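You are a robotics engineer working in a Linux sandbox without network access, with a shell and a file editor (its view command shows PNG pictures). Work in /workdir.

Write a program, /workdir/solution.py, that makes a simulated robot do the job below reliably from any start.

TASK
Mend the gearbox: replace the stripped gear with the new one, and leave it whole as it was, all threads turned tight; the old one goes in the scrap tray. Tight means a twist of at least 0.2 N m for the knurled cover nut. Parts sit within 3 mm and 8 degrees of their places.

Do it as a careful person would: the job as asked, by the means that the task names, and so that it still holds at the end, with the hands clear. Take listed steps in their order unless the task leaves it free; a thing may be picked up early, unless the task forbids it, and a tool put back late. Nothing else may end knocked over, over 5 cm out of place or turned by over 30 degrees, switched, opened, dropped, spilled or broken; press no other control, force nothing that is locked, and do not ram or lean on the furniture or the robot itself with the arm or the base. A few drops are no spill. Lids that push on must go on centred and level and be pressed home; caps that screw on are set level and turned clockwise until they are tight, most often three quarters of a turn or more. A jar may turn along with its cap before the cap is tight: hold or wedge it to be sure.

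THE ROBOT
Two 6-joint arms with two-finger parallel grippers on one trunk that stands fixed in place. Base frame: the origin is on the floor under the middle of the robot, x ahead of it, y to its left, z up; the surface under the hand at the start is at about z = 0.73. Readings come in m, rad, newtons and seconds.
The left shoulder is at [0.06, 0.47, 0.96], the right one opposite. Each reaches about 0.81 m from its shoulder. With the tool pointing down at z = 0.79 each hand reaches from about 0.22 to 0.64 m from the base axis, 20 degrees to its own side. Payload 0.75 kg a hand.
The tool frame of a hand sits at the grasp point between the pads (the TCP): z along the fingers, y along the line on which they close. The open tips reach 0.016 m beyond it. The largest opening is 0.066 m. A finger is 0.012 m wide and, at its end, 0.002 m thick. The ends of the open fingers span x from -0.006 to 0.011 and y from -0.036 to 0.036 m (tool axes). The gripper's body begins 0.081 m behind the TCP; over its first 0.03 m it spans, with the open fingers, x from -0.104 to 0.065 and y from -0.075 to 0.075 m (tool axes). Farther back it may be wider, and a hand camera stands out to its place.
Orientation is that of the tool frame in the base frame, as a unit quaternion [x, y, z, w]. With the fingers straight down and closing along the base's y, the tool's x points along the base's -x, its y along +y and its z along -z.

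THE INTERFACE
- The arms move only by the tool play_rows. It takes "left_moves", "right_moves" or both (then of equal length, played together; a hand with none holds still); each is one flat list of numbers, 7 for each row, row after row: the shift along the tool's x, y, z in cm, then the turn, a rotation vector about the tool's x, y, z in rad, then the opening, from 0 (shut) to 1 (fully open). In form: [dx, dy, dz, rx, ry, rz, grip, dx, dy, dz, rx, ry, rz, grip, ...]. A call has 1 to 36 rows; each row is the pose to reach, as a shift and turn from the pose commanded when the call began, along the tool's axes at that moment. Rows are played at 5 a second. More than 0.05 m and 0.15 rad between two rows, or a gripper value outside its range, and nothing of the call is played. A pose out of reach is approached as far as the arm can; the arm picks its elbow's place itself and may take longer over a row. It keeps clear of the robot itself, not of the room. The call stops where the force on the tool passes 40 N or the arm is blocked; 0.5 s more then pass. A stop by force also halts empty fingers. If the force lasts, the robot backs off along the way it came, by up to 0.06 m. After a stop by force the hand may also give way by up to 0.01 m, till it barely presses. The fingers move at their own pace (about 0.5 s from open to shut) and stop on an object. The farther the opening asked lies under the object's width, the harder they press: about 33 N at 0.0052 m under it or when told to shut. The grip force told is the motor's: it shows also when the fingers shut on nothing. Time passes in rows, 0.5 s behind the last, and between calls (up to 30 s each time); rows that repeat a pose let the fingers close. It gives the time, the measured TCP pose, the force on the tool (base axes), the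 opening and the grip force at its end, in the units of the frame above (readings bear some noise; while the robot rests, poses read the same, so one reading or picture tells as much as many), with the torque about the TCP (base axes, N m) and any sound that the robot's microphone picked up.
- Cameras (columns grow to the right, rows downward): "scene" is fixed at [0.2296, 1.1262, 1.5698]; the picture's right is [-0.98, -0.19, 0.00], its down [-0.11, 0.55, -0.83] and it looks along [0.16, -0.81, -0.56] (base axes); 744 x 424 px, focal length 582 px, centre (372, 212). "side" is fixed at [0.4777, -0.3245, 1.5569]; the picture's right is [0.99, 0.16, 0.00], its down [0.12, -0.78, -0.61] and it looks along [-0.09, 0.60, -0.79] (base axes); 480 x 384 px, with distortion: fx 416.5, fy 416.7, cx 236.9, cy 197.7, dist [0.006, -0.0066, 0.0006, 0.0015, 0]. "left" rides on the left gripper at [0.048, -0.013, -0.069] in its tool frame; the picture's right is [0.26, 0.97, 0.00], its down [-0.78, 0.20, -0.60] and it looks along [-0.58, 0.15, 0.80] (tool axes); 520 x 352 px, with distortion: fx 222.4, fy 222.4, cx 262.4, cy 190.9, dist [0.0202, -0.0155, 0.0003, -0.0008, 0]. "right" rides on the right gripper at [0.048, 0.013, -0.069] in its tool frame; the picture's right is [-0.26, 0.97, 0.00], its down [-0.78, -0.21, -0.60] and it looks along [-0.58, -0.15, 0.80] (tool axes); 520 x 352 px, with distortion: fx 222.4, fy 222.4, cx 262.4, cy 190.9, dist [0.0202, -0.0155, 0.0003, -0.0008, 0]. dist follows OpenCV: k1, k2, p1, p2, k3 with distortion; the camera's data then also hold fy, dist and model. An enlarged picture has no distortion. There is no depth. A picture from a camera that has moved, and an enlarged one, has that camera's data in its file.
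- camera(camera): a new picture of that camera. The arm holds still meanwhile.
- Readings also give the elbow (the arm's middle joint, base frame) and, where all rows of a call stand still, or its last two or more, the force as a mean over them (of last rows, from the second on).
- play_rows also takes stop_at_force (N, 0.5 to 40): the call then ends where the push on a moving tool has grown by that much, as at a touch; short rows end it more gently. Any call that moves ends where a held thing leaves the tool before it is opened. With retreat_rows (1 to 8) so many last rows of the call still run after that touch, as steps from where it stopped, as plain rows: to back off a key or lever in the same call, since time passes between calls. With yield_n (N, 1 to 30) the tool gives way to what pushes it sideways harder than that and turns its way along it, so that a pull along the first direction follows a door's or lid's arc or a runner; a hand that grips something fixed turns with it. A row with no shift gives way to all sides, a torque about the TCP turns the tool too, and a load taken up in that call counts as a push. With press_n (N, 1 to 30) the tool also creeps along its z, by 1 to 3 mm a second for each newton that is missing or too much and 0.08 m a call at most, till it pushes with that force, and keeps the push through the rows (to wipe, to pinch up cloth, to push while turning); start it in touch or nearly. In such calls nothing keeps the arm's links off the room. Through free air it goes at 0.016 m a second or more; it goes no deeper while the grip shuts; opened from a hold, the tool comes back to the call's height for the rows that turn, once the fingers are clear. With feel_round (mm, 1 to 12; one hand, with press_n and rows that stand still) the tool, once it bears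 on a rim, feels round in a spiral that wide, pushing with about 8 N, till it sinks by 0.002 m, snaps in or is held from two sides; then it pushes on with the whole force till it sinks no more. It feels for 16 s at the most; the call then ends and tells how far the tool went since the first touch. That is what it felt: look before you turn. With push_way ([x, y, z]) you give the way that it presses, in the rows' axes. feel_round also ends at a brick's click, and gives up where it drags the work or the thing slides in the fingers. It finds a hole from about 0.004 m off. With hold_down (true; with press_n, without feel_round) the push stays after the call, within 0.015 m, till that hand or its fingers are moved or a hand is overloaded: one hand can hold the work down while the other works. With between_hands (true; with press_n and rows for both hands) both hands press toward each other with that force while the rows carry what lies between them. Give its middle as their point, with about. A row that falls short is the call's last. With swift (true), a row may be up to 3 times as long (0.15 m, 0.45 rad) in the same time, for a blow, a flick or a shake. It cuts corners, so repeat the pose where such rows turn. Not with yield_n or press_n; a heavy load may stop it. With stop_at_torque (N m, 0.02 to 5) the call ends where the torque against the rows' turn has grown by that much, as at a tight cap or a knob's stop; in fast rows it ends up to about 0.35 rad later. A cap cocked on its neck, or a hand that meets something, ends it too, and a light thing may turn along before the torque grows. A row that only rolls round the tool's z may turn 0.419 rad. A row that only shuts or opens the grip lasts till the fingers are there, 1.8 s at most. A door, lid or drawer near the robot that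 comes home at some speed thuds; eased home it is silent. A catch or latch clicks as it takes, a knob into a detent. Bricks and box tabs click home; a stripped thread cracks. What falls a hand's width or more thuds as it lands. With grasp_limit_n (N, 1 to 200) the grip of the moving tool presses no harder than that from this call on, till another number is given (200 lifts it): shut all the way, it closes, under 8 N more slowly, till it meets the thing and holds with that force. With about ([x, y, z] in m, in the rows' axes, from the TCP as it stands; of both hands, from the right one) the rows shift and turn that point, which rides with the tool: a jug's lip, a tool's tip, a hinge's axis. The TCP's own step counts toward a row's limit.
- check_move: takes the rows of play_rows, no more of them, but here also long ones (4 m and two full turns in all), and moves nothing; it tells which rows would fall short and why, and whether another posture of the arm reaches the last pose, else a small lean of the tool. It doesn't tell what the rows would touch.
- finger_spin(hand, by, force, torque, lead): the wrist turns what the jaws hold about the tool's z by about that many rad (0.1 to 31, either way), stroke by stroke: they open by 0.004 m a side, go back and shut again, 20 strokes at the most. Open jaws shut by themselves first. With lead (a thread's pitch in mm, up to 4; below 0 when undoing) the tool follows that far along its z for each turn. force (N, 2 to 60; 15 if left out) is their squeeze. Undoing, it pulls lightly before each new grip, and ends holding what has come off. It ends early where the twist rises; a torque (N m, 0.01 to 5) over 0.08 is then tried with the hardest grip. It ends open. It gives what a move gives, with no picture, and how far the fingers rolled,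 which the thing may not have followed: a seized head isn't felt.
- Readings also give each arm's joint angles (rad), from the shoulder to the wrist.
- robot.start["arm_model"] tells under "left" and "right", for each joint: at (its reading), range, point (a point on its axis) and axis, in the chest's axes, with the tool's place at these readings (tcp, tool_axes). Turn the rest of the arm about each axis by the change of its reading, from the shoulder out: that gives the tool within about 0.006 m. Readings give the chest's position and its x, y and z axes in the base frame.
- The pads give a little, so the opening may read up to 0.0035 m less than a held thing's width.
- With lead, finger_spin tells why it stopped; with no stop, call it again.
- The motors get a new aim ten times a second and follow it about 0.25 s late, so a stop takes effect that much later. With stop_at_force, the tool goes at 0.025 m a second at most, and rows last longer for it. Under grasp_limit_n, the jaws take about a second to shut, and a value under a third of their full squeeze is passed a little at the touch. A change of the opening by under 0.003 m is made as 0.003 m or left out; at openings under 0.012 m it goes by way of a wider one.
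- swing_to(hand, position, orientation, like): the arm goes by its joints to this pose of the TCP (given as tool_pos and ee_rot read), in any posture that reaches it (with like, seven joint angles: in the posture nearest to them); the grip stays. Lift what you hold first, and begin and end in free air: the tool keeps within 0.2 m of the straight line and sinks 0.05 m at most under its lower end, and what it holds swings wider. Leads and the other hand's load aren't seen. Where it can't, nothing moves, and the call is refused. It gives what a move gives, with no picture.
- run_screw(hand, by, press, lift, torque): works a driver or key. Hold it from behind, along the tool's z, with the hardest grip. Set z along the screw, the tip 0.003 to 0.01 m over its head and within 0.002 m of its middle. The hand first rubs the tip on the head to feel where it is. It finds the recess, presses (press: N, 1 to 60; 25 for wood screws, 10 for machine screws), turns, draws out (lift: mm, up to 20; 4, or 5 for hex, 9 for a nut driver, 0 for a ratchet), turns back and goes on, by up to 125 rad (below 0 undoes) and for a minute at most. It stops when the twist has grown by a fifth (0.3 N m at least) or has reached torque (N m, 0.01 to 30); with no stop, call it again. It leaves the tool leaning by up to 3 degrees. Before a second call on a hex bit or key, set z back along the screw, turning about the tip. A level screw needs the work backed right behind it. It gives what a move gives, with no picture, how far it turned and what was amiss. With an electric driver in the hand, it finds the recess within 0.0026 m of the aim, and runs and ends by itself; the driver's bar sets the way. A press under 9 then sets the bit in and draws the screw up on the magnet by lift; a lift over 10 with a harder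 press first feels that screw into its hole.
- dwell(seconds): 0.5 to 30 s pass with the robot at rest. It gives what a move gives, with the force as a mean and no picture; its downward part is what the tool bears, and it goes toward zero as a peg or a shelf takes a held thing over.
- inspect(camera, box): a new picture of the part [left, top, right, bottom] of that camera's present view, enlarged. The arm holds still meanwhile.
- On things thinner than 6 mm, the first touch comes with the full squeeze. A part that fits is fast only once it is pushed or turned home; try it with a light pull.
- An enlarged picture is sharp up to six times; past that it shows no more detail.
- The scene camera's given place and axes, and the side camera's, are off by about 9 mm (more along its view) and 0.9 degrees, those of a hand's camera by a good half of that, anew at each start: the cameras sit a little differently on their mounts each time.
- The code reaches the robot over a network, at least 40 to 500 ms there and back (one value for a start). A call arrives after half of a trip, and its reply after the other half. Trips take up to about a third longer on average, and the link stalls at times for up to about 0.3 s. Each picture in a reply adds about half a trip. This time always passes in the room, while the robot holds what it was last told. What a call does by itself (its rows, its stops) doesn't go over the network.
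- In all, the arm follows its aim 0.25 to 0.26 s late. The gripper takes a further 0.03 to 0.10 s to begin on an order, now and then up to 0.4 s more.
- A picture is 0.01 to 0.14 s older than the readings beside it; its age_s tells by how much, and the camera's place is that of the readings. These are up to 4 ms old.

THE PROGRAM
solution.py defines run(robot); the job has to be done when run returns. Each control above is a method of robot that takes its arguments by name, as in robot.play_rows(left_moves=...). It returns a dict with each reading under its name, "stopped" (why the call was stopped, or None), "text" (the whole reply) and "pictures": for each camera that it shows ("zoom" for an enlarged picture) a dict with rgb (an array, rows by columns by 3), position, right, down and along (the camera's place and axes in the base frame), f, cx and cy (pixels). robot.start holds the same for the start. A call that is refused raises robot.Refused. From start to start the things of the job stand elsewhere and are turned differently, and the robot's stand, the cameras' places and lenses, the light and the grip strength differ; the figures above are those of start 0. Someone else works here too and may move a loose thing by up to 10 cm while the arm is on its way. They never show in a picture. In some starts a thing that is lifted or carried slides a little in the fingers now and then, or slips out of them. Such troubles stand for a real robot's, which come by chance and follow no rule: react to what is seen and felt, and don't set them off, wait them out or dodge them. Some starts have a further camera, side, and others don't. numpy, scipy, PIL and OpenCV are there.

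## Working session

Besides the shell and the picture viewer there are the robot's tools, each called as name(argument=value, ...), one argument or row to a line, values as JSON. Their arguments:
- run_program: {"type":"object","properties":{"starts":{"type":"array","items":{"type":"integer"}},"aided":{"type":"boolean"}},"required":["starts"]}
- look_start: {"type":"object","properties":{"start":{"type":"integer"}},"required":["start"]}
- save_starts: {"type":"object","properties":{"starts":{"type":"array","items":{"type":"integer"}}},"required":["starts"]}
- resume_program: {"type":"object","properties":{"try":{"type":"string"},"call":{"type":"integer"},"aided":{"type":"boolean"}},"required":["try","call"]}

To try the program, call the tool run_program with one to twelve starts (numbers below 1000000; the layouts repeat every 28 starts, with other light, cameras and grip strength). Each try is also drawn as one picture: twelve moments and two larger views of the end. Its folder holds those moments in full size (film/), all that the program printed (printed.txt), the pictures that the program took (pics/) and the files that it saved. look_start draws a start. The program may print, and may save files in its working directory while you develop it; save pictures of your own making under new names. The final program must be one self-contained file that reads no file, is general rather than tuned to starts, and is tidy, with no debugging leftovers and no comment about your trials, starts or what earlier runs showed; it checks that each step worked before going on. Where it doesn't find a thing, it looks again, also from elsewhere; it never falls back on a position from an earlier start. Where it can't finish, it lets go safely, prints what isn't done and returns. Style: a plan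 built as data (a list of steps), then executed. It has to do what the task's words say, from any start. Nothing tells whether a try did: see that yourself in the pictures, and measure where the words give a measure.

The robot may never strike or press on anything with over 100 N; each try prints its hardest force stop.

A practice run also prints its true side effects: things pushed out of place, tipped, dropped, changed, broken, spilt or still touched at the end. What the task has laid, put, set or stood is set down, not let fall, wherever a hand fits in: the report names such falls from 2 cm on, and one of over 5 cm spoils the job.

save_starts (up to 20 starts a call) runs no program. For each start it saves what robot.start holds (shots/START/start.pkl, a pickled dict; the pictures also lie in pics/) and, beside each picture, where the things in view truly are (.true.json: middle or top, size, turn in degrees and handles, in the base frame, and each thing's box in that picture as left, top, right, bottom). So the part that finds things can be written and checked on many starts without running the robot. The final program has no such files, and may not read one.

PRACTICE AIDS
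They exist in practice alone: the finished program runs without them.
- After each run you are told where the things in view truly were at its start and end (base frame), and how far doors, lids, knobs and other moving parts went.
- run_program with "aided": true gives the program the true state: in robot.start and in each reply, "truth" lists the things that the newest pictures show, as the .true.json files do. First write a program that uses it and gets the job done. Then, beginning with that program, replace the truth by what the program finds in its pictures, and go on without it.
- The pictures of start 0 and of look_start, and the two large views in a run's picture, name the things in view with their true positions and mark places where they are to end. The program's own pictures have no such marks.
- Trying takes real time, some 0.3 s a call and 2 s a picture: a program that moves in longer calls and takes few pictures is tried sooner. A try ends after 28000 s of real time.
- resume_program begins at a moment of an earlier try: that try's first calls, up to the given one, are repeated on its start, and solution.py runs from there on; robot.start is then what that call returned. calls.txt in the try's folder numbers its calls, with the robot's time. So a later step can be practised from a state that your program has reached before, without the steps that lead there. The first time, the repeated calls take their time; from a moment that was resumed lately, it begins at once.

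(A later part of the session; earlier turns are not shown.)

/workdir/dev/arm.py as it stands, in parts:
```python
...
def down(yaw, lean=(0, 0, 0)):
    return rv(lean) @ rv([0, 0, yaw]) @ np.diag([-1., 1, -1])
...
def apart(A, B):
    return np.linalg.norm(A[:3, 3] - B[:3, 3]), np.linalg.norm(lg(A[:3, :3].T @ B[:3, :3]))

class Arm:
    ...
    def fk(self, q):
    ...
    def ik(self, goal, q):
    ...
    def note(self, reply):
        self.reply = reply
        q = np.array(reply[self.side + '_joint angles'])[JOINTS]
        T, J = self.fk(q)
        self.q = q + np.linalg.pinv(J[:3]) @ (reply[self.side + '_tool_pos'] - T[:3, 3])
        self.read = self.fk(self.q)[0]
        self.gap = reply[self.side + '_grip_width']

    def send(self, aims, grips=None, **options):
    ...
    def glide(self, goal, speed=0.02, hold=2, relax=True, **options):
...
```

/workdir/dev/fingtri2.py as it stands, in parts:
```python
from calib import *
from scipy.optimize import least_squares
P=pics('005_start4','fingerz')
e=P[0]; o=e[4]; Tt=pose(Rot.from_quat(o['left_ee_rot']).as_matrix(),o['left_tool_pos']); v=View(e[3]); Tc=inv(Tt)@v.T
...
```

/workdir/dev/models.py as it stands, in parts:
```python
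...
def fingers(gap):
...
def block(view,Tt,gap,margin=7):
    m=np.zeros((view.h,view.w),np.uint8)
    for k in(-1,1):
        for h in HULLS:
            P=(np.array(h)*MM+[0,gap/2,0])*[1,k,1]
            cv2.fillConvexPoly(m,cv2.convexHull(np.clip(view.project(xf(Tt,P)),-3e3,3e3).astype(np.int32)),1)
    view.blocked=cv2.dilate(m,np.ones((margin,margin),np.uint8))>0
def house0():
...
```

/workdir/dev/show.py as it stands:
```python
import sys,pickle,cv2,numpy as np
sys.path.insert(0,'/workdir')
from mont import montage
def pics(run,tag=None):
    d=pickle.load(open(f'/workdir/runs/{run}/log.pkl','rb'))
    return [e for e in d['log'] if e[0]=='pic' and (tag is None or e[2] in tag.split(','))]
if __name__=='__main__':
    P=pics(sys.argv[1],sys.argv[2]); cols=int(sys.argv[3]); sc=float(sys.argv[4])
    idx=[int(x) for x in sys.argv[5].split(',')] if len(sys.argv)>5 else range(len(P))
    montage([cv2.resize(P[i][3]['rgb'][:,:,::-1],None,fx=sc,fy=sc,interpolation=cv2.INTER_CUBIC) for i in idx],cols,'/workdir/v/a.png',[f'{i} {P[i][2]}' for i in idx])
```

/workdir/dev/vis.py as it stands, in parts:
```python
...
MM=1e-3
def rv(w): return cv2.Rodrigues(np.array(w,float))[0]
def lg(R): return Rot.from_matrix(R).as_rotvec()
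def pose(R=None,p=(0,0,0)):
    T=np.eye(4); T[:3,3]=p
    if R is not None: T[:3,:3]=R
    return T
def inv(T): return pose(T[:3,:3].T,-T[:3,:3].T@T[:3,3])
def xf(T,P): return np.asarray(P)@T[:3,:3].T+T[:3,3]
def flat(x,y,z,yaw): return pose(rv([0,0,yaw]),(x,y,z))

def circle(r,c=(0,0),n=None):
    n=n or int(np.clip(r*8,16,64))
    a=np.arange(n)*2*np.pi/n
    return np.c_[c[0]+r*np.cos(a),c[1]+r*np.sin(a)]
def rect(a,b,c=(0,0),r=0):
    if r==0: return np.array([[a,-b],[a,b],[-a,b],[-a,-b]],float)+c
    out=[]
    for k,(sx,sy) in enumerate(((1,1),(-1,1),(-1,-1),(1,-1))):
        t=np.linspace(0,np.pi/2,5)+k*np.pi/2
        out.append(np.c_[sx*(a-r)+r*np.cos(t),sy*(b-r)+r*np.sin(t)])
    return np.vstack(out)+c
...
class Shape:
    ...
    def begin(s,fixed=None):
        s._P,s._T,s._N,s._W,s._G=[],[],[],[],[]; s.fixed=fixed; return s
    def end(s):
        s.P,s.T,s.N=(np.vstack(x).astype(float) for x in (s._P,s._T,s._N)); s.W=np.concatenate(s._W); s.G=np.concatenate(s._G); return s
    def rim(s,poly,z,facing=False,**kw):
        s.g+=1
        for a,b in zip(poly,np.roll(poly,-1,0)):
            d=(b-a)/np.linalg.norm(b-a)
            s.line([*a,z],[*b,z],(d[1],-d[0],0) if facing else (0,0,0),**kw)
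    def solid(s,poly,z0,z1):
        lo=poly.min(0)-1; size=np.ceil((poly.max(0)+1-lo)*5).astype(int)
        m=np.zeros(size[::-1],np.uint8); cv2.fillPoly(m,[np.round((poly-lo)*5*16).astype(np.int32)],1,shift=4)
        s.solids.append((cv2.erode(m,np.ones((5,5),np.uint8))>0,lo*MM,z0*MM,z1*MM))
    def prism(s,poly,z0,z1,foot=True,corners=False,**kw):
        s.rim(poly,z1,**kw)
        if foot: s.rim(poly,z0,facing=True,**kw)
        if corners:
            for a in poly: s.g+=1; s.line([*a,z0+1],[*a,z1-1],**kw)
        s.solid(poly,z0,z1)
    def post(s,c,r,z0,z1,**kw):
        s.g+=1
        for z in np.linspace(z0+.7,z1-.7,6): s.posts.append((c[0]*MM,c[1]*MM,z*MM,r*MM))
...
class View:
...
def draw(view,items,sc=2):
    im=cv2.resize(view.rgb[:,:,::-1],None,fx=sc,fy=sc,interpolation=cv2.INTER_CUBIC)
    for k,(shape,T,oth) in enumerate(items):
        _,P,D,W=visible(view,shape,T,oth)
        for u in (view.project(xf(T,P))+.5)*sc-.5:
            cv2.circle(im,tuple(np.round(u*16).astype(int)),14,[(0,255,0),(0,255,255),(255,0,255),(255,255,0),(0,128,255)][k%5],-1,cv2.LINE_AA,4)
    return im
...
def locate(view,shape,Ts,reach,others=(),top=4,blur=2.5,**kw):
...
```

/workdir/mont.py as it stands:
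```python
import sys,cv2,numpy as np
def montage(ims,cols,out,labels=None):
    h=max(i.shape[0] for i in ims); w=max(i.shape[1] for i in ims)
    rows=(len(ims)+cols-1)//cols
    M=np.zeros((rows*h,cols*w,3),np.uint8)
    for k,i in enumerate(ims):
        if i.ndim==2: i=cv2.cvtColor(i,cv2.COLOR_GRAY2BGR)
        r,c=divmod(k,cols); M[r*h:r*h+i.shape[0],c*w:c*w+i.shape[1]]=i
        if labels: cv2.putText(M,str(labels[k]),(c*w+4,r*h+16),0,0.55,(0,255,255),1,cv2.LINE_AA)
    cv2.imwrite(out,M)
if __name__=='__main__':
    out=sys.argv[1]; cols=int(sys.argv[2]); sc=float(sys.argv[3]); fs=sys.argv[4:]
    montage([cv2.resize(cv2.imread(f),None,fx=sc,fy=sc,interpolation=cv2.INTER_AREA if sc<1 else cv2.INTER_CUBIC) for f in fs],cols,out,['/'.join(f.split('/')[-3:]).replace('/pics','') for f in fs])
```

View /workdir/v/a.png

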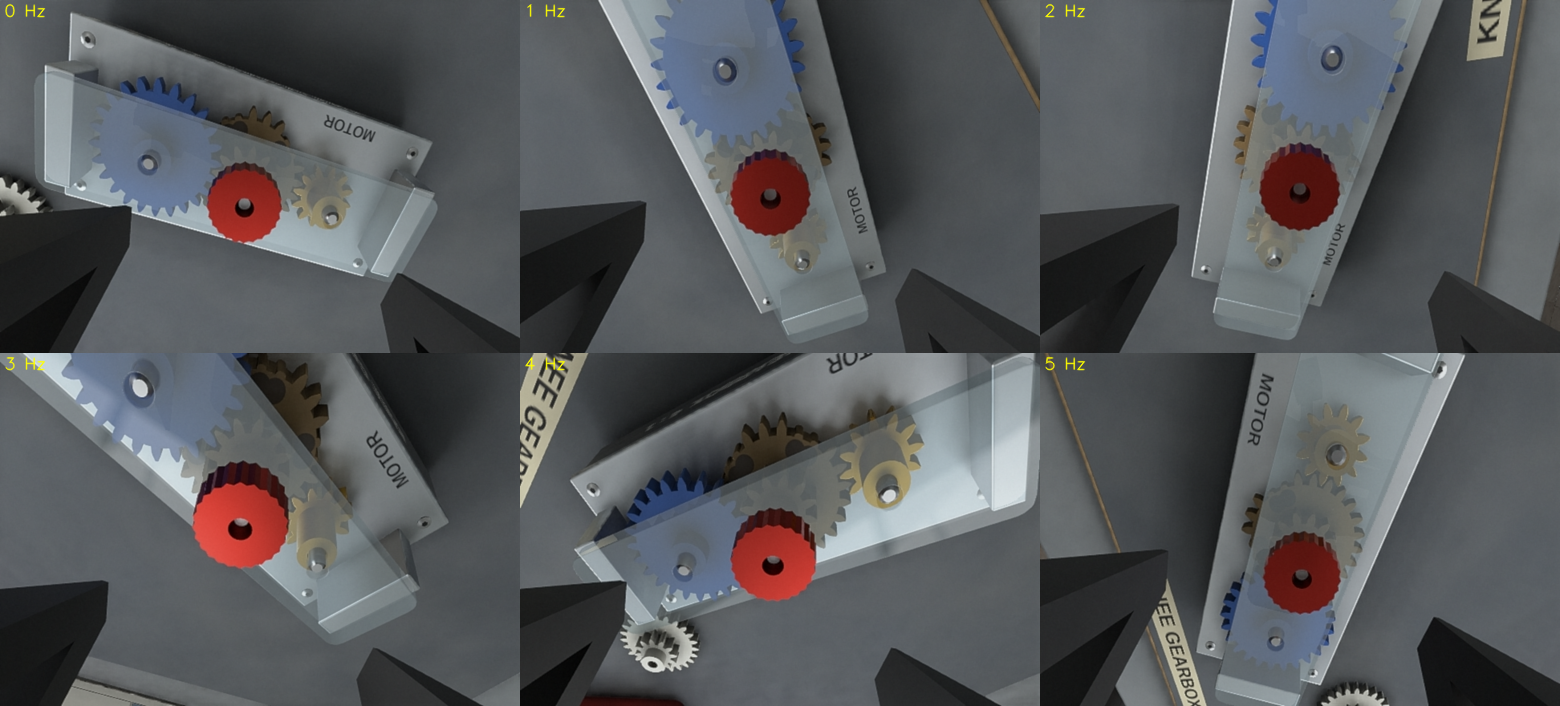

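```bash
cd /workdir; cat > dev/hand.py <<'E'
UP = np.array([0, 0, 1.])
BOARD = 0.742
def shift(x=0, y=0, z=0):
    return pose(None, (x, y, z))
def heading(T):
    return np.arctan2(T[1, 0], T[0, 0])
def wrap(a, period=2 * np.pi):
    return (a + period / 2) % period - period / 2
def tilt(T):
    return np.arccos(np.clip(abs(T[2, 2]), 0, 1))

class Hand(Arm):
    def __init__(self, robot, side):
        super().__init__(robot, side)
        start = robot.start
        self.nominal = inv(pose(Rot.from_quat(start[side + '_ee_rot']).as_matrix(), start[side + '_tool_pos'])) @ View(start['pictures'][side]).T
        self.mount = self.nominal
        self.lean = np.eye(3)
        self.lens = start['pictures'][side]

    @property
    def tool(self):
        return pose(self.lean @ self.read[:3, :3], self.read[:3, 3])
    @property
    def eye(self):
        return self.tool @ self.mount
    def as_read(self, T):
        return pose(self.lean.T @ T[:3, :3], T[:3, 3])

    def resync(self, reply):
        self.note(reply)
        self.aim = self.fk(self.q + self.sag)[0]
        self.doubt[:, 0, 0] += 8e-3 ** 2
        return reply

    def go(self, T, speed=0.04, **options):
        return self.glide(self.as_read(T), speed, **options)

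    def settle(self, T, within=0.4 * MM, height=1.5 * MM, tries=5):
        for _ in range(tries):
            miss = T[:3, 3] - self.tool[:3, 3]
            if np.hypot(*miss[:2]) < within and abs(miss[2]) < height and apart(T, self.tool)[1] < 0.015:
                break
            self.go(T, 0.01)

    def jaws(self, gap, **options):
        return self.send([self.aim], [float(np.clip(gap / 0.066, 0, 1))], **options)

    def picture(self, point=None, zoom=1.5):
        """An enlarged picture around a point given in the camera's frame."""
        lens = self.lens
        u, v = (lens['cx'], lens['cy']) + lens['f'] * point[:2] / max(point[2], 0.01)
        w, h = 260 / zoom, 176 / zoom
        u, v = np.clip(u, w, 520 - w), np.clip(v, h, 352 - h)
        box = [int(round(x)) for x in (u - w, v - h, u + w, v + h)]
        view = View(self.robot.inspect(camera=self.side, box=box)['pictures']['zoom'])
        given = View(lens).T
        return view

    def calibrate(self):
        view = self.picture(xf(inv(self.nominal), [0, 0, 0.005]), 2)
        T0 = inv(self.nominal)
        Ts = [pose(T0[:3, :3], T0[:3, 3] * (1 + d / np.linalg.norm(T0[:3, 3]))) for d in np.arange(-14, 15, 3.5) * MM]
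        T, q = locate(view, fingers(self.gap), Ts, 70, sig=(.01, .01))
        self.mount = inv(T)
        return q

    def look(self, shape, guess, zoom=1.5, reach=40, turns=(0,), depths=(0,), level=True, others=(), sig=(0.01, 0.1), tag=''):
        eye = self.eye
        view = self.picture(xf(inv(eye) @ guess, shape.P.mean(0)), zoom)
        block(view, inv(self.mount), self.gap)
        Ts = [inv(eye) @ shift(z=d) @ guess @ flat(0, 0, 0, a) for a in turns for d in depths]
        T, q = locate(view, shape, Ts, reach, others, sig=sig)
        if level and q > 0.3:
            self.lean = rv(np.cross((eye @ T)[:3, 2], UP)) @ self.lean
        self.view = view
        DBG(tag, self, view, [(shape, T, [(o, T @ r) for o, r in others])], q)
        return self.eye @ T, q
E
cat > dev/dbg.py <<'E'
import pickle, time
np.set_printoptions(precision=4,suppress=True,linewidth=200)
LOG=[]; TXT=[]
def P(*a):
    TXT.append(' '.join(str(x) for x in a))
def DBG(tag,hand,view,items,q):
    n=len(LOG)-1
    cv2.imwrite(f'fit_{n:03d}_{tag}.jpg',draw(view,items,1.5))
    LOG[-1][3].update(tag=tag,q=q,fits=[T for _,T,_ in items],tool=hand.tool,mount=hand.mount,gap=hand.gap,side=hand.side,read=hand.read)
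class Spy:
    def __init__(s,robot): s.r=robot; s.start=robot.start; s.Refused=robot.Refused; s.truth={t['name']:t for t in robot.start.get('truth',[])}
    def __getattr__(s,name):
        def call(**kw):
            o=getattr(s.r,name)(**kw)
            for t in o.get('truth') or []: s.truth[t['name']]=t
            LOG.append((name,kw,o,{}))
            if o.get('stopped'): P(len(LOG),'STOP',o['stopped'])
            return o
        return call
def finish(robot):
    out=[]
    for name,kw,o,x in LOG:
        o=dict(o)
        if o.get('pictures'):
            o['pictures']={k:{**p,'rgb':cv2.imencode('.png',p['rgb'])[1]} for k,p in o['pictures'].items()}
        out.append((name,kw,o,x))
    pickle.dump(dict(start=robot.start,log=out),open('log.pkl','wb'))
    open('log.txt','w').write('\n'.join(TXT)+'\n')
def run(robot):
    spy=Spy(robot)
    try: work(spy)
    except Exception:
        import traceback; P(traceback.format_exc()); print(traceback.format_exc()[-600:])
    finally: finish(robot)
def tp(t): return flat(t['centre'][0],t['centre'][1],t['foot_top_z'][0],np.radians(t['yaw']))
def show(T): return f'{np.round(T[:3,3]*1e3,1)} yaw {np.degrees(heading(T)):.1f} tilt {np.degrees(tilt(T)):.1f}'
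E
cat > dev/e6.py <<'E'
def work(robot):
    L=Hand(robot,'left'); Rr=Hand(robot,'right')
    Rr.go(pose(down(0),[0.3,-0.3,1.0]),0.04)
    H=tp(robot.truth['gearbox housing']); house=house0()
    L.go(pose(down(0),H[:3,3]+[0,0,0.17]))
    P('calib',L.calibrate(),(inv(L.nominal)@L.mount)[:3,3])
    H,q=L.look(house,H,1.2,60,turns=(-.07,0,.07),tag='H'); P(q,show(H),lg(L.lean))
    G=lambda z:pose(down(0),xf(H,[0,0,z*MM]))
    L.go(G(125))
    H,q=L.look(house,H,1.3,20,tag='H'); P(q,show(H),lg(L.lean))
    L.jaws(0.042)
    L.go(G(105),0.02)
    H,q=L.look(house,H,1.3,20,tag='H'); P(q,show(H),lg(L.lean))
    L.go(G(93),0.01); L.settle(G(93)); P('at',show(inv(H)@L.tool))
    H,q=L.look(house,H,1.3,20,tag='H'); P(q,show(H),lg(L.lean)); P('at',show(inv(H)@L.tool))
    for k in range(4):
        r=L.resync(robot.finger_spin(hand='left',by=-12.0,force=20,lead=-1.0))
        P(r['text']); P('at',show(inv(H)@L.tool),L.gap)
        robot.inspect(camera='left',box=[130,100,390,276])
        P([ (n,t['centre'],t['yaw']) for n,t in robot.truth.items() if n in('gearbox housing','knurled cover nut')])
        if L.gap<0.028: break
E
cat > mk.sh <<'E'
#!/bin/bash
cd /workdir/dev; cat "$@" | grep -v '^from vis import' > ../solution.py; python3 -m py_compile ../solution.py
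E
chmod +x mk.sh; ./mk.sh vis.py models.py arm.py hand.py dbg.py e6.py; python3 - <<'E'
import pickle,sys
sys.path.insert(0,'/workdir/dev')
from show import pics
import numpy as np
P=pics('005_start0','Hz')
for e in P[:2]:
    p=e[3]; print({k:v for k,v in p.items() if k!='rgb'})
P=pics('005_start0','H')
for e in P[:2]:
    p=e[3]; print({k:v for k,v in p.items() if k!='rgb'})
E
```

```text
{'position': array([0.3382, 0.2556, 0.9599]), 'right': array([0.2103, 0.9776, 0.0092]), 'down': array([ 0.7832, -0.1742,  0.5969]), 'along': array([ 0.5851, -0.1183, -0.8023]), 'f': 401.2, 'cx': 260.9, 'cy': 322.1, 'age_s': 0.031}
{'position': array([0.3493, 0.2129, 0.9516]), 'right': array([-0.6305,  0.7762,  0.0027]), 'down': array([0.6213, 0.5025, 0.6011]), 'along': array([ 0.4652,  0.3808, -0.7992]), 'f': 401.6, 'cx': 255.5, 'cy': 317.7, 'age_s': 0.04}
{'position': array([0.3381, 0.2556, 0.9598]), 'right': array([0.2104, 0.9776, 0.0093]), 'down': array([ 0.7833, -0.1742,  0.5968]), 'along': array([ 0.585 , -0.1182, -0.8024]), 'f': 222.4, 'cx': 262.4, 'cy': 190.9, 'fy': 222.4, 'dist': array([ 0.0202, -0.0155,  0.0003, -0.0008,  0.    ]), 'model': 'radial', 'age_s': 0.039}
{'position': array([0.3494, 0.2129, 0.9516]), 'right': array([-0.6304,  0.7762,  0.0025]), 'down': array([0.6212, 0.5026, 0.6012]), 'along': array([ 0.4654,  0.3806, -0.7991]), 'f': 222.4, 'cx': 262.4, 'cy': 190.9, 'fy': 222.4, 'dist': array([ 0.0202, -0.0155,  0.0003, -0.0008,  0.    ]), 'model': 'radial', 'age_s': 0.044}
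```

```bash
cd /workdir; sed -i '/given = View(lens).T/d' dev/hand.py; ./mk.sh vis.py models.py arm.py hand.py dbg.py e6.py
```

```text
(no output)
```

run_program(
  starts=[0],
  aided=true,
)

```text
start 0: the program ran to its end; ended at 372 s after 24 calls; force stops 0; side effects: none; picture: runs/009_start0/film.png
truly, at the start (base frame, m): gearbox housing middle [0.387, 0.246, 0.783], turned -117.0 degrees; gear cover middle [0.387, 0.246, 0.81], turned -117.0 degrees; motor pinion middle [0.403, 0.278, 0.792], turned -117.0 degrees; new gear middle [0.4, 0.11, 0.755], turned -79.0 degrees; output gear middle [0.371, 0.214, 0.792], turned -117.0 degrees; knurled cover nut middle [0.387, 0.246, 0.821], turned -117.0 degrees; stripped gear middle [0.387, 0.246, 0.792], turned -117.0 degrees; scrap top [0.433, -0.005, 0.746], turned 132.0 degrees; scrap tray middle [0.433, -0.005, 0.753], turned 132.0 degrees; grey project board middle [0.439, 0.17, 0.736], turned -93.0 degrees; servo horn pack middle [0.47, 0.62, 0.738], turned -12.0 degrees
truly, at the end (base frame, m): gearbox housing middle [0.388, 0.242, 0.783], turned -91.0 degrees; gear cover middle [0.389, 0.243, 0.81], turned -91.0 degrees; motor pinion middle [0.389, 0.278, 0.792], turned -90.0 degrees; new gear middle [0.4, 0.11, 0.755], turned -79.0 degrees; output gear middle [0.388, 0.206, 0.792], turned -91.0 degrees; knurled cover nut middle [0.388, 0.242, 0.825], turned 137.0 degrees; stripped gear middle [0.389, 0.243, 0.792], turned -92.0 degrees; scrap top [0.433, -0.005, 0.746], turned 132.0 degrees; grey project board middle [0.44, 0.17, 0.736], turned -93.0 degrees; scrap tray middle [0.433, -0.005, 0.753], turned 132.0 degrees; gearbox leaflet middle [0.749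, 0.215, 0.863], turned -95.0 degrees; servo horn pack middle [0.47, 0.62, 0.738], turned -12.0 degrees
```

```bash
cd /workdir/runs/009_start0; cat log.txt | cut -c1-1500; ls; cat calls.txt | cut -c1-150
```

```text
calib 0.9385872743321934 [ 0.0004  0.0018 -0.002 ]
0.792160892018712 [385.1 243.9 740.5] yaw -119.5 tilt 0.0 [0.0277 0.0199 0.    ]
0.8305750206061692 [386.2 243.  741.1] yaw -119.4 tilt 0.0 [ 0.0212  0.0177 -0.    ]
0.8583461243733298 [386.2 243.4 741.4] yaw -119.3 tilt 0.0 [ 0.0215  0.0175 -0.    ]
at [ 0.7 -0.5 92. ] yaw -60.9 tilt 0.2
0.8603323758510452 [386.3 243.4 741.1] yaw -119.2 tilt 0.0 [ 0.0219  0.0172 -0.    ]
at [ 0.7 -0.5 92.3] yaw -60.9 tilt 0.2
t: 126.4
left_tool_pos: [0.3878, 0.2475, 0.8319]
left_ee_rot: [-0.618, 0.786, -0.006, -0.001]
left_force: [0.4, 0.4, 0.3]
left_mean force: [0.53, 0.04, 1.03]
left_ft_torque: [0.03, 0.1, 0.04]
left_grip_width: 0.0659
left_grip_force: 0.1
left_joint angles: [0.593, 0.358, 0.0, 1.894, 0.007, 0.88, 1.92]
left_elbow: [0.1932, 0.3801, 1.2199]
right_tool_pos: [0.2981, -0.3011, 0.9995]
right_ee_rot: [-0.001, 1.0, 0.007, 0.001]
right_force: [-0.5, -0.1, -0.8]
right_mean force: [0.07, 0.07, 0.04]
right_ft_torque: [-0.01, 0.04, 0.01]
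right_grip_width: 0.0659
right_grip_force: 0.0
right_joint angles: [0.611, -0.204, 0.0, 1.998, 0.01, 1.339, 0.606]
right_elbow: [0.058, -0.471, 1.266]
chest position: [0.0001, -0.0, 0.96]
chest axes: [[1.0, 0.0, 0.0], [0.0, 1.0, 0.0], [0.0, 0.0, 1.0]]
fingers rolled: -6.545
strokes: 6
at [-4.3 -0.7 90.8] yaw 15.5 tilt 0.9 0.0659
[('gearbox housing', [0.387, 0.246, 0.783], -117.0), ('knurled cover nut', [0.387, 0.246, 0.822], -117.0)]
t: 222.8
left_tool_pos: [0.3873, 0.242, 0.8331]
left_ee_rot: [0.833, -0.553, 0.005, 0.008]
left_force: [-1.6, 0.2, -1.3]
left_mean force: [-0.23, 0.18, -0.36]
left_ft_torque: [-0.16, -0.19, 0.01]
left_grip_width: 0.0659
left_grip_force: 0.0
left_joint angles: [0.6, 0.361, 0.0, 1.881, 0.021, 0.887, 2.555]
left_elbow: [0.194, 0.379, 1.2199]
right_tool_pos: [0.2981, -0.3011, 0.9995]
right_ee_rot: [-0.001, 1.0, 0.007, 0.001]
right_force: [-0.2, 0.0, -0.9]
right_mean force: [-0.01, -0.07, -0.13]
right_ft_torque: [-0.01, -0.02, -0.01]
right_grip_width: 0.0659
right_grip_force: 0.0
right_joint angles: [0.611, -0.204, 0.0, 1.998, 0.01, 1.339, 0.606]
right_elbow: [0.058, -0.471, 1.266]
chest position: [0.0001, -0.0, 0.96]
chest axes: [[1.0, 0.0, 0.0], [0.0, 1.0, 0.0], [0.0, 0.0, 1.0]]
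fingers rolled: -4.52
strokes: 4
at [ 0.7  1.6 92. ] yaw 52.0 tilt 1.0 0.0659
[('gearbox housing', [0.389, 0.243, 0.783], -91.0), ('knurled cover nut', [0.389, 0.243, 0.823], 138.0)]
t: 301.3
left_tool_pos: [0.3863, 0.2409, 0.8302]
left_ee_rot: [0.872, -0.489, 0.003, 0.013]
left_force: [3.8, -2.7, 1.0]
left_mean force: [2.63, -1.89, 0.74]
left_ft_torque: [0.1, 0.24, 0.0]
left_grip_width: 0.0659
left_grip_force: 0.1
left_joint angles: [0.599, 0.368, 0.0, 1.881, 0.033, 0.883, 2.698]
left_elbow: [0.195, 0.378, 1.2181]
right_tool_pos: [0.2981, -0.3011, 0.9995]
right_ee_rot: [-0.001, 1.0, 0.007, 0.001]
right_force: [0.9, 0.0, 0.4]
right_mean force: [0.03, -0.03, -0.13]
right_ft_torque: [-0.01, 0.01, 0.03]
right_grip_width: 0.0659
right_grip_force: 0.0
right_joint angles: [0.611, -0.204, 0.0, 1.998, 0.01, 1.339, 0.606]
right_elbow: [0.058, -0.471, 1.266]
chest position: [0.0001, -0.0, 0.96]
chest axes: [[1.0, 0.0, 0.0], [0.0, 1.0, 0.0], [0.0, 0.0, 1.0]]
fingers rolled: -6.475
strokes: 4
at [ 2.2  1.3 89.1] yaw 60.7 tilt 1.5 0.0659
[('gearbox housing', [0.389, 0.243, 0.783], -91.0), ('knurled cover nut', [0.389, 0.243, 0.824], 140.0)]
t: 370.6
left_tool_pos: [0.3887, 0.2392, 0.8304]
left_ee_rot: [0.901, -0.433, -0.001, 0.015]
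left_force: [-0.6, -0.6, -0.3]
left_mean force: [0.08, -0.27, -0.25]
left_ft_torque: [-0.15, -0.19, 0.01]
left_grip_width: 0.0587
left_grip_force: 0.0
left_joint angles: [0.597, 0.379, 0.0, 1.862, 0.038, 0.897, 2.819]
left_elbow: [0.198, 0.376, 1.2169]
right_tool_pos: [0.2981, -0.3011, 0.9995]
right_ee_rot: [-0.001, 1.0, 0.007, 0.001]
right_force: [-0.2, 0.6, 0.3]
right_mean force: [-0.14, -0.11, -0.1]
right_ft_torque: [-0.02, -0.06, -0.01]
right_grip_width: 0.0659
right_grip_force: 0.0
right_joint angles: [0.611, -0.204, 0.0, 1.998, 0.01, 1.339, 0.606]
right_elbow: [0.058, -0.471, 1.266]
chest position: [0.0001, -0.0, 0.96]
chest axes: [[1.0, 0.0, 0.0], [0.0, 1.0, 0.0], [0.0, 0.0, 1.0]]
fingers rolled: -6.301
strokes: 6
at [ 2.5  4.2 89.3] yaw 67.9 tilt 1.9 0.0587
[('gearbox housing', [0.388, 0.242, 0.783], -91.0), ('knurled cover nut', [0.388, 0.242, 0.825], 137.0)]
calls.txt
film
film.png
fit_003_H.jpg
fit_005_H.jpg
fit_008_H.jpg
fit_015_H.jpg
log.pkl
log.txt
pics
printed.txt
solution.py
1 4.4 s play_rows
2 8.2 s play_rows
3 8.6 s inspect
4 9.5 s inspect
5 12.0 s play_rows
6 12.5 s inspect
7 14.1 s play_rows
8 16.4 s play_rows
9 16.8 s inspect
10 19.4 s play_rows
11 21.6 s play_rows
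12 23.7 s play_rows
13 25.9 s play_rows
14 28.1 s play_rows
15 30.2 s play_rows
16 30.7 s inspect
17 126.4 s finger_spin
18 127.0 s inspect
19 222.8 s finger_spin
20 223.2 s inspect
21 301.3 s finger_spin
22 301.8 s inspect
23 370.6 s finger_spin
24 371.1 s inspect
```

View /workdir/runs/009_start0/film.png

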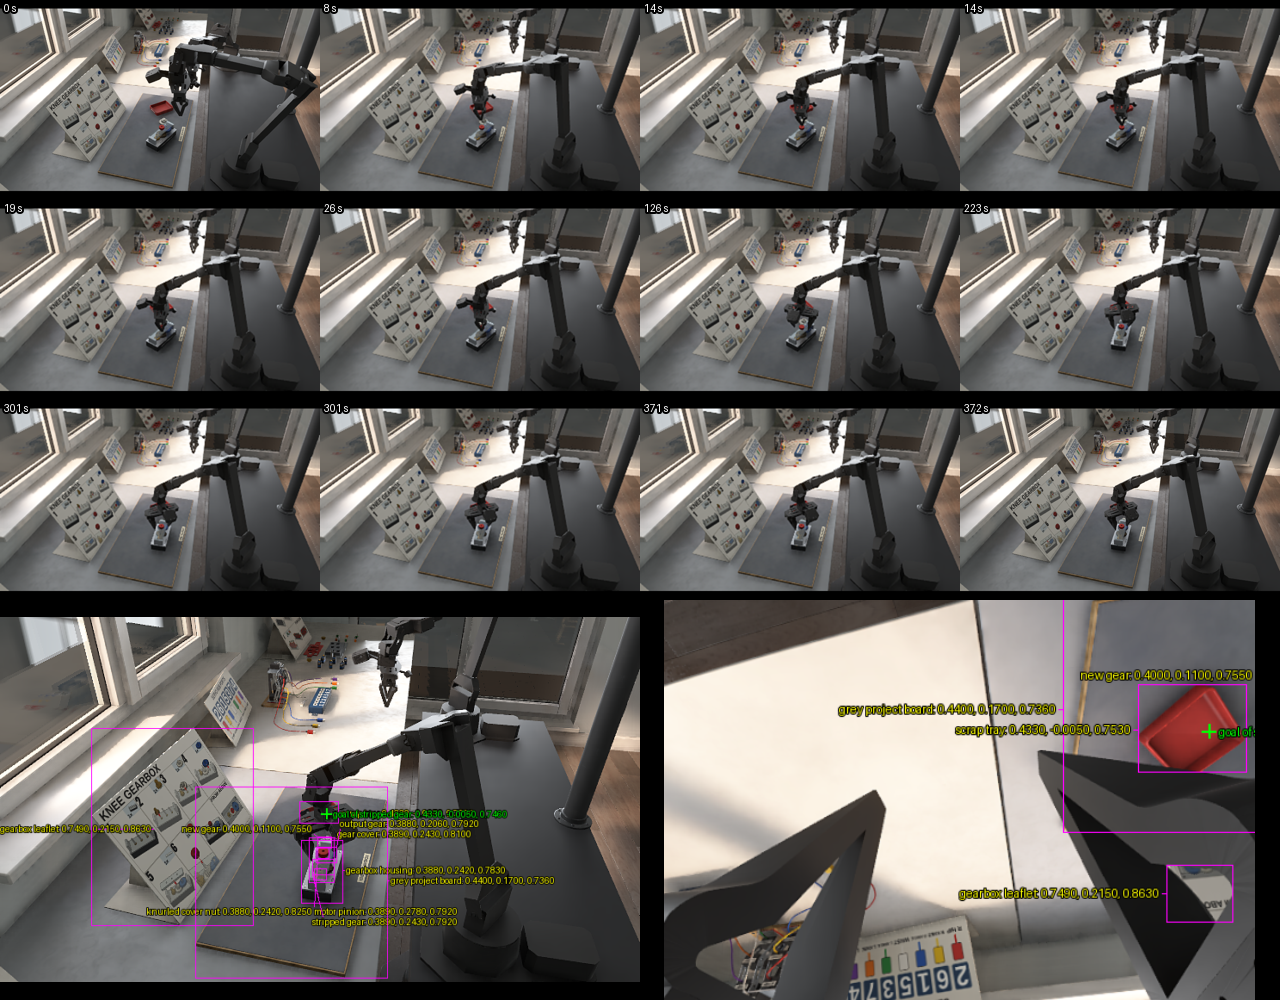

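```bash
cd /workdir; python3 - <<'E'
import pickle
d=pickle.load(open('runs/009_start0/log.pkl','rb'))
for n,kw,o,x in d['log'][12:15]:
    print(n,{k:v for k,v in o.items() if k not in('text','pictures','truth') and not k.startswith(('right','chest'))})
E
python3 - <<'E'
import re
p='/workdir/dev/hand.py'
s=open(p).read()
s=s.replace("""        self.lean = np.eye(3)
""","""        self.lean = np.eye(3)
        self.flange = np.eye(4)
""")
s=s.replace("""        return pose(self.lean @ self.read[:3, :3], self.read[:3, 3])
""","""        return self.wrist @ self.flange
    @property
    def wrist(self):
        return pose(self.lean @ self.read[:3, :3], self.read[:3, 3])
""")
s=s.replace("""        return pose(self.lean.T @ T[:3, :3], T[:3, 3])
""","""        T = T @ inv(self.flange)
        return pose(self.lean.T @ T[:3, :3], T[:3, 3])
""")
s+='''
    def true_up(self, sightings):
        """Fit the fingers' offset from the roll axis to views of one level thing at several rolls."""
        def spread(x):
            flange, lean = pose(rv([x[0], x[1], 0]), [x[2], x[3], 0]), rv([x[4], x[5], 0])
            seen = np.array([pose(lean @ read[:3, :3], read[:3, 3]) @ flange @ T for read, T in sightings])
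            middle = seen[:, :3, 3] + 0.09 * seen[:, :3, 2]
            return np.r_[(middle - middle.mean(0)).ravel() / 3e-4, seen[:, :2, 2].ravel() / 3e-3, x[:2] / 0.03, x[2:4] / 4e-3]
        fit = least_squares(spread, np.zeros(6))
        x = fit.x
        self.flange, self.lean = pose(rv([x[0], x[1], 0]), [x[2], x[3], 0]), rv([x[4], x[5], 0])
        P('trueup', x * 1e3, fit.fun)

    def rolled(self, T, roll):
        """The pose T, turned about its z so that the roll joint reads roll."""
        return T @ flat(0, 0, 0, -(roll - self.ik(self.as_read(T), self.q)[5]))
'''
s='from scipy.optimize import least_squares\n'+s
open(p,'w').write(s)
E
cat >> dev/models.py <<'E'
def house1():
    s=Shape().begin()
    s.prism(rect(76,35),33,36,foot=False)
    for i in(-1,1):
        s.prism(rect(4.4,20,(i*69.6,0)),36,64,corners=True)
        s.rim(circle(3.6,(i*36.1,0),20),72)
    s.rim(circle(7,(-36.1,0),24),63); s.post((-36.1,0),7,48,63)
    s.rim(rect(74.1,19,r=5),72); s.rim(rect(74.1,19,r=5),64,facing=True)
    s.solid(circle(13),75,92)
    s.solid(circle(24,(36,0)),46,54); s.solid(circle(24),37,45)
    return s.end()
def nut():
    s=Shape().begin()
    s.prism(circle(12.7,n=48),3,15,foot=True); s.rim(circle(3.3,n=20),15); s.post((0,0),12.9,3,15)
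    return s.end()
E
cat > dev/e7.py <<'E'
def work(robot):
    L=Hand(robot,'left'); Rr=Hand(robot,'right')
    Rr.go(pose(down(0),[0.3,-0.3,1.0]),0.04)
    H=tp(robot.truth['gearbox housing']); house=house1(); N=nut()
    L.go(pose(down(0),H[:3,3]+[0,0,0.17]))
    P('calib',L.calibrate(),(inv(L.nominal)@L.mount)[:3,3])
    H,q=L.look(house,H,1.2,60,turns=(-.07,0,.07),tag='H'); P(q,show(H),lg(L.lean))
    G=lambda z:pose(down(0),xf(H,[0,0,z*MM]))
    def roll_to(r):
        d=-(r-L.q[5]); n=int(np.ceil(abs(d)/0.41))
        L.send([L.aim@flat(0,0,0,d*k/n) for k in list(range(1,n+1))+[n]])
    L.go(G(118)); S=[]
    for r in (2,0,-2):
        roll_to(r)
        H,q=L.look(house,H,1.2,25,tag='H'); P(q,show(H),lg(L.lean),L.q)
        S.append((L.read,inv(L.tool)@H))
    L.true_up(S); H=L.tool@S[-1][1]
    L.jaws(0.04)
    R0=-2.6; turned=0
    for k in range(13):
        roll_to(R0)
        H,q=L.look(house,H,1.2,20,tag='H'); P(k,f'{q:.2f}',show(H))
        Nn,q=L.look(N,H@shift(z=0.072+turned/2/np.pi*MM),2.5,20,level=False,sig=(.01,.01),tag='N'); P('   nut',f'{q:.2f}',show(inv(H)@Nn))
        P('   truth',[ (t['centre'],t['yaw']) for n,t in robot.truth.items() if n in('gearbox housing','knurled cover nut')])
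        T=pose(down(heading(L.tool)+np.pi),xf(H,[0,0,(inv(H)@Nn)[2,3]+0.021]))
        L.settle(T,0.5*MM,tries=3); P('   at',show(inv(H)@L.tool))
        r=L.jaws(0,grasp_limit_n=15 if k==0 else 8); P('   gap',L.gap,r['left_grip_force'],show(inv(H)@L.tool))
        n=35; d=-5.1
        aims=[]
        for t in np.arange(1,n+1)/n:
            q_=L.ik(L.as_read(shift(z=t*0.8*MM)@T@flat(0,0,0,d*t)),aims[-1] if aims else L.q); aims.append(q_)
        r=L.send([L.fk(q_+L.sag)[0] for q_ in aims+aims[-1:]]); turned-=d
        P('   end',show(inv(H)@L.tool),L.gap,r['left_force'],r['left_ft_torque'],{k:v for k,v in r.items() if not k.startswith(('left_','right_','chest','text','pictures','truth'))})
        if turned>20:
            z0=L.tool[2,3]; T1=L.tool
            r=L.go(shift(z=0.004)@T1,0.01); P('   pull',L.tool[2,3]-z0,L.gap,r['left_force'])
            robot.inspect(camera='left',box=[130,100,390,276])
            P('   truth',[ (t['centre'],t['yaw']) for n,t in robot.truth.items() if n in('gearbox housing','knurled cover nut')])
            if robot.truth['knurled cover nut']['foot_top_z'][0]>0.814+turned/2/np.pi*MM+0.002: break
        L.jaws(0.04)
    L.go(shift(z=0.03)@L.tool,0.01)
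    L.look(house,H,1.2,20,tag='H')
E
./mk.sh vis.py models.py arm.py hand.py dbg.py e7.py
```

```text
play_rows {'stopped': None, 't': 25.9, 'left_tool_pos': [0.3869, 0.2423, 0.835], 'left_ee_rot': [0.0, 1.0, -0.01, 0.01], 'left_force': [2.0, -2.2, -0.6], 'left_ft_torque': [0.1, 0.16, -0.01], 'left_grip_width': 0.0421, 'left_grip_force': 0.1, 'left_joint angles': [0.606, 0.349, 0.0, 1.895, 0.007, 0.871, 0.602], 'left_elbow': [0.1899, 0.38, 1.2221], "left joints allow a turn about the tool's z of": [3.665, -2.443]}
play_rows {'stopped': None, 't': 28.1, 'left_tool_pos': [0.3871, 0.2432, 0.8351], 'left_ee_rot': [0.001, 1.0, -0.013, 0.011], 'left_force': [-0.8, 0.1, -1.1], 'left_ft_torque': [-0.14, -0.17, -0.01], 'left_grip_width': 0.0421, 'left_grip_force': 0.2, 'left_joint angles': [0.602, 0.346, 0.0, 1.901, 0.012, 0.866, 0.592], 'left_elbow': [0.1899, 0.381, 1.222], "left joints allow a turn about the tool's z of": [3.665, -2.443]}
play_rows {'stopped': None, 't': 30.2, 'left_tool_pos': [0.3855, 0.243, 0.8334], 'left_ee_rot': [0.002, 1.0, -0.01, 0.007], 'left_force': [-1.9, 0.9, -1.8], 'left_ft_torque': [-0.14, -0.26, -0.02], 'left_grip_width': 0.0421, 'left_grip_force': 0.0, 'left_joint angles': [0.604, 0.349, 0.0, 1.901, 0.012, 0.869, 0.593], 'left_elbow': [0.191, 0.3801, 1.2208], "left joints allow a turn about the tool's z of": [3.665, -2.443]}
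```

```bash
cd /workdir; grep -c true_up solution.py; tail -5 solution.py; python3 -m py_compile solution.py && echo ok
```

```text
2
            P('   truth',[ (t['centre'],t['yaw']) for n,t in robot.truth.items() if n in('gearbox housing','knurled cover nut')])
            if robot.truth['knurled cover nut']['foot_top_z'][0]>0.814+turned/2/np.pi*MM+0.002: break
        L.jaws(0.04)
    L.go(shift(z=0.03)@L.tool,0.01)
    L.look(house,H,1.2,20,tag='H')
ok
```

run_program(
  starts=[0],
  aided=true,
)

```text
start 0: the program ran to its end; ended at 210 s after 88 calls; force stops 0; side effects: kd nut is still touched; picture: runs/010_start0/film.png
truly, at the start (base frame, m): gearbox housing middle [0.387, 0.246, 0.783], turned -117.0 degrees; gear cover middle [0.387, 0.246, 0.81], turned -117.0 degrees; motor pinion middle [0.403, 0.278, 0.792], turned -117.0 degrees; new gear middle [0.4, 0.11, 0.755], turned -79.0 degrees; output gear middle [0.371, 0.214, 0.792], turned -117.0 degrees; knurled cover nut middle [0.387, 0.246, 0.821], turned -117.0 degrees; stripped gear middle [0.387, 0.246, 0.792], turned -117.0 degrees; scrap top [0.433, -0.005, 0.746], turned 132.0 degrees; scrap tray middle [0.433, -0.005, 0.753], turned 132.0 degrees; grey project board middle [0.439, 0.17, 0.736], turned -93.0 degrees; servo horn pack middle [0.47, 0.62, 0.738], turned -12.0 degrees
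truly, at the end (base frame, m): gearbox housing middle [0.387, 0.246, 0.783], turned -117.0 degrees; gear cover middle [0.387, 0.246, 0.81], turned -117.0 degrees; motor pinion middle [0.403, 0.278, 0.792], turned -117.0 degrees; new gear middle [0.4, 0.11, 0.755], turned -79.0 degrees; output gear middle [0.371, 0.214, 0.792], turned -117.0 degrees; knurled cover nut middle [0.388, 0.246, 0.861], turned 48.0 degrees; stripped gear middle [0.387, 0.246, 0.792], turned -117.0 degrees; scrap top [0.433, -0.005, 0.746], turned 132.0 degrees; grey project board middle [0.439, 0.17, 0.736], turned -93.0 degrees; scrap tray middle [0.433, -0.005, 0.753], turned 132.0 degrees; gearbox leaflet middle [0.749, 0.215, 0.863], turned -95.0 degrees; servo horn pack middle [0.47, 0.62, 0.738], turned -12.0 degrees
```

```bash
cd /workdir/runs/010_start0; cat log.txt | cut -c1-260; ls fit*|tr '\n' ' '
```

```text
calib 0.9362637588293684 [ 0.0004  0.0018 -0.002 ]
0.7890186158526413 [384.9 244.2 740.6] yaw -119.5 tilt 0.0 [0.0329 0.0191 0.    ]
0.7792412776344937 [386.3 243.5 741.2] yaw -119.3 tilt 0.0 [ 0.0183  0.0124 -0.    ] [0.6034 0.2859 1.891  0.0168 0.9284 1.99  ]
0.8293460802922438 [386.5 243.1 741. ] yaw -119.4 tilt 0.0 [ 0.0253  0.0171 -0.    ] [0.6034 0.286  1.8905 0.0138 0.9293 0.012 ]
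0.7812227615522437 [386.  242.9 741. ] yaw -119.2 tilt 0.0 [0.028  0.0134 0.    ] [ 0.6027  0.286   1.8904  0.0155  0.9293 -2.002 ]
trueup [ 2.0884  3.706   0.2835 -0.0609 23.8696 14.0742] [ 0.1949  0.1239  0.3415 -0.2215  0.1057 -0.2183  0.0265 -0.2296 -0.1231  0.0825 -0.5042  0.3996  0.3641 -0.481   0.1409  0.0696  0.1235  0.0709 -0.0152]
0 0.70 [386.  243.3 741.4] yaw -119.2 tilt 0.0
   nut 0.75 [ 0.1 -0.2 71.4] yaw -0.0 tilt 0.2
   truth [([0.387, 0.246, 0.783], -117.0), ([0.387, 0.246, 0.821], -117.0)]
   at [-0.2  1.  92.4] yaw 116.2 tilt 0.4
   gap 0.0252 12.8 [-0.4  0.7 92.3] yaw 116.4 tilt 0.1
   end [ 0.3  0.4 93.4] yaw 48.3 tilt 0.4 0.0252 [1.2, -1.3, -0.5] [0.12, 0.2, -0.02] {'stopped': None, 't': 42.1, "left joints allow a turn about the tool's z of": [5.411, -0.524]}
1 0.72 [385.6 243.4 741.2] yaw -119.2 tilt 0.0
   nut 0.68 [-0.1  0.2 72.7] yaw 0.1 tilt 0.2
   truth [([0.387, 0.246, 0.783], -117.0), ([0.387, 0.246, 0.822], 175.0)]
   at [-0.4  0.3 93.6] yaw 116.9 tilt 0.4
   gap 0.0252 8.6 [ 0.   0.2 93.9] yaw 116.8 tilt 0.5
   end [ 0.5  0.6 94.4] yaw 48.5 tilt 0.4 0.0248 [-1.1, 0.5, -0.5] [-0.16, -0.27, -0.05] {'stopped': None, 't': 59.0, "left joints allow a turn about the tool's z of": [5.585, -0.524]}
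2 0.71 [385.  243.7 741.5] yaw -119.1 tilt 0.0
   nut 0.57 [-0.3  0.8 73.5] yaw 0.1 tilt 0.3
   truth [([0.387, 0.246, 0.783], -117.0), ([0.387, 0.246, 0.823], 99.0)]
   at [-0.2 -2.  93. ] yaw 116.3 tilt 0.7
   gap 0.0252 8.9 [ 1.3 -1.6 93. ] yaw 116.2 tilt 0.6
   end [-1.3 -1.  94.6] yaw 48.2 tilt 0.4 0.0248 [1.4, 0.3, -0.3] [0.16, 0.12, -0.06] {'stopped': None, 't': 82.6, "left joints allow a turn about the tool's z of": [5.585, -0.524]}
3 0.71 [384.9 243.8 741.2] yaw -119.1 tilt 0.0
   nut 0.69 [-0.3  1.  74.4] yaw 0.1 tilt 0.2
   truth [([0.387, 0.246, 0.783], -117.0), ([0.387, 0.246, 0.823], 34.0)]
   at [ 0.2  0.1 95.1] yaw 115.7 tilt 0.2
   gap 0.0252 9.2 [ 0.1  0.4 95.4] yaw 115.7 tilt 0.2
   end [-0.4  0.5 96.1] yaw 47.7 tilt 0.3 0.0252 [-0.4, -0.2, -0.2] [-0.15, -0.27, -0.08] {'stopped': None, 't': 99.8, "left joints allow a turn about the tool's z of": [5.585, -0.524]}
   pull 0.0004992106067454039 0.0256 [6.7, -3.5, -1.0]
   truth [([0.387, 0.246, 0.783], -117.0), ([0.387, 0.246, 0.824], -33.0)]
4 0.72 [384.5 243.8 741. ] yaw -119.2 tilt 0.0
   nut 0.65 [-0.4  1.  75.3] yaw 0.1 tilt 0.4
   truth [([0.387, 0.246, 0.783], -117.0), ([0.387, 0.246, 0.824], -33.0)]
   at [-0.1 -0.4 97.7] yaw 115.4 tilt 0.1
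   gap 0.0256 8.5 [ 0.3 -0.4 97.8] yaw 115.4 tilt 0.1
   end [-1.3  0.3 98.3] yaw 47.6 tilt 0.1 0.0256 [-2.4, 0.9, 0.0] [-0.09, -0.22, -0.07] {'stopped': None, 't': 123.7, "left joints allow a turn about the tool's z of": [5.411, -0.524]}
   pull 0.000497545779628239 0.0256 [2.0, -1.4, -5.9]
   truth [([0.387, 0.246, 0.783], -117.0), ([0.386, 0.246, 0.825], -104.0)]
5 0.58 [386.2 240.6 743.3] yaw -119.1 tilt 0.0
   nut 0.53 [-2.  -1.8 73.8] yaw -0.7 tilt 1.2
   truth [([0.387, 0.246, 0.783], -117.0), ([0.387, 0.246, 0.825], -104.0)]
   at [ 0.8  1.3 97.1] yaw 116.3 tilt 0.5
   gap 0.0248 6.6 [-3.3  1.  96.7] yaw 116.7 tilt 0.4
   end [-0.4 -0.4 96.4] yaw 48.9 tilt 0.2 0.0248 [-2.7, 2.7, 1.0] [-0.03, -0.1, -0.02] {'stopped': None, 't': 150.5, "left joints allow a turn about the tool's z of": [5.585, -0.524]}
   pull 0.0005983334646414429 0.0248 [-1.0, 0.9, -5.5]
   truth [([0.386, 0.246, 0.783], -117.0), ([0.386, 0.247, 0.826], -175.0)]
6 0.73 [385.  243.2 741.1] yaw -119.2 tilt 0.0
   nut 0.63 [-0.4  0.5 76.9] yaw -0.0 tilt 0.1
   truth [([0.387, 0.246, 0.783], -117.0), ([0.387, 0.246, 0.826], -175.0)]
   at [ 0.9  1.  99.4] yaw 115.2 tilt 0.5
   gap 0.0252 8.3 [-0.6  0.4 99. ] yaw 115.2 tilt 0.4
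   end [-0.6  0.  99.9] yaw 46.9 tilt 0.2 0.0252 [-5.4, 3.0, -0.1] [-0.18, -0.32, -0.04] {'stopped': None, 't': 176.7, "left joints allow a turn about the tool's z of": [5.411, -0.524]}
   pull 0.00039761987302444624 0.0252 [0.3, -0.8, -1.7]
   truth [([0.386, 0.246, 0.783], -117.0), ([0.386, 0.247, 0.827], 117.0)]
7 0.66 [386.4 243.2 741. ] yaw -119.1 tilt 0.0
   nut 0.69 [ 0.5 -1.  77.3] yaw -0.1 tilt 0.3
   truth [([0.387, 0.246, 0.783], -117.0), ([0.387, 0.246, 0.827], 117.0)]
   at [-0.2  0.3 99.4] yaw 116.3 tilt 0.3
   gap 0.0256 8.1 [-0.3 -0.1 99.5] yaw 116.3 tilt 0.1
   end [ -0.    0.1 100.3] yaw 48.5 tilt 0.2 0.0256 [-3.7, 2.1, -0.2] [-0.23, -0.16, 0.07] {'stopped': None, 't': 203.4, "left joints allow a turn about the tool's z of": [5.411, -0.524]}
   pull 0.0034995883801975936 0.0256 [5.4, -4.3, -0.6]
   truth [([0.387, 0.246, 0.783], -117.0), ([0.387, 0.246, 0.831], 48.0)]
fit_003_H.jpg fit_006_H.jpg fit_008_H.jpg fit_010_H.jpg fit_013_H.jpg fit_014_N.jpg fit_022_H.jpg fit_023_N.jpg fit_028_H.jpg fit_029_N.jpg fit_037_H.jpg fit_038_N.jpg fit_045_H.jpg fit_046_N.jpg fit_055_H.jpg fit_056_N.jpg fit_066_H.jpg fit_067_N.jpg fit_077_H.jpg fit_078_N.jpg fit_087_H.jpg 
```

```bash
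cd /workdir/runs/010_start0; python3 ../../mont.py ../../v/a.png 3 0.66 fit_013_H.jpg fit_014_N.jpg fit_055_H.jpg fit_056_N.jpg fit_008_H.jpg fit_087_H.jpg
```

```text
(no output)
```

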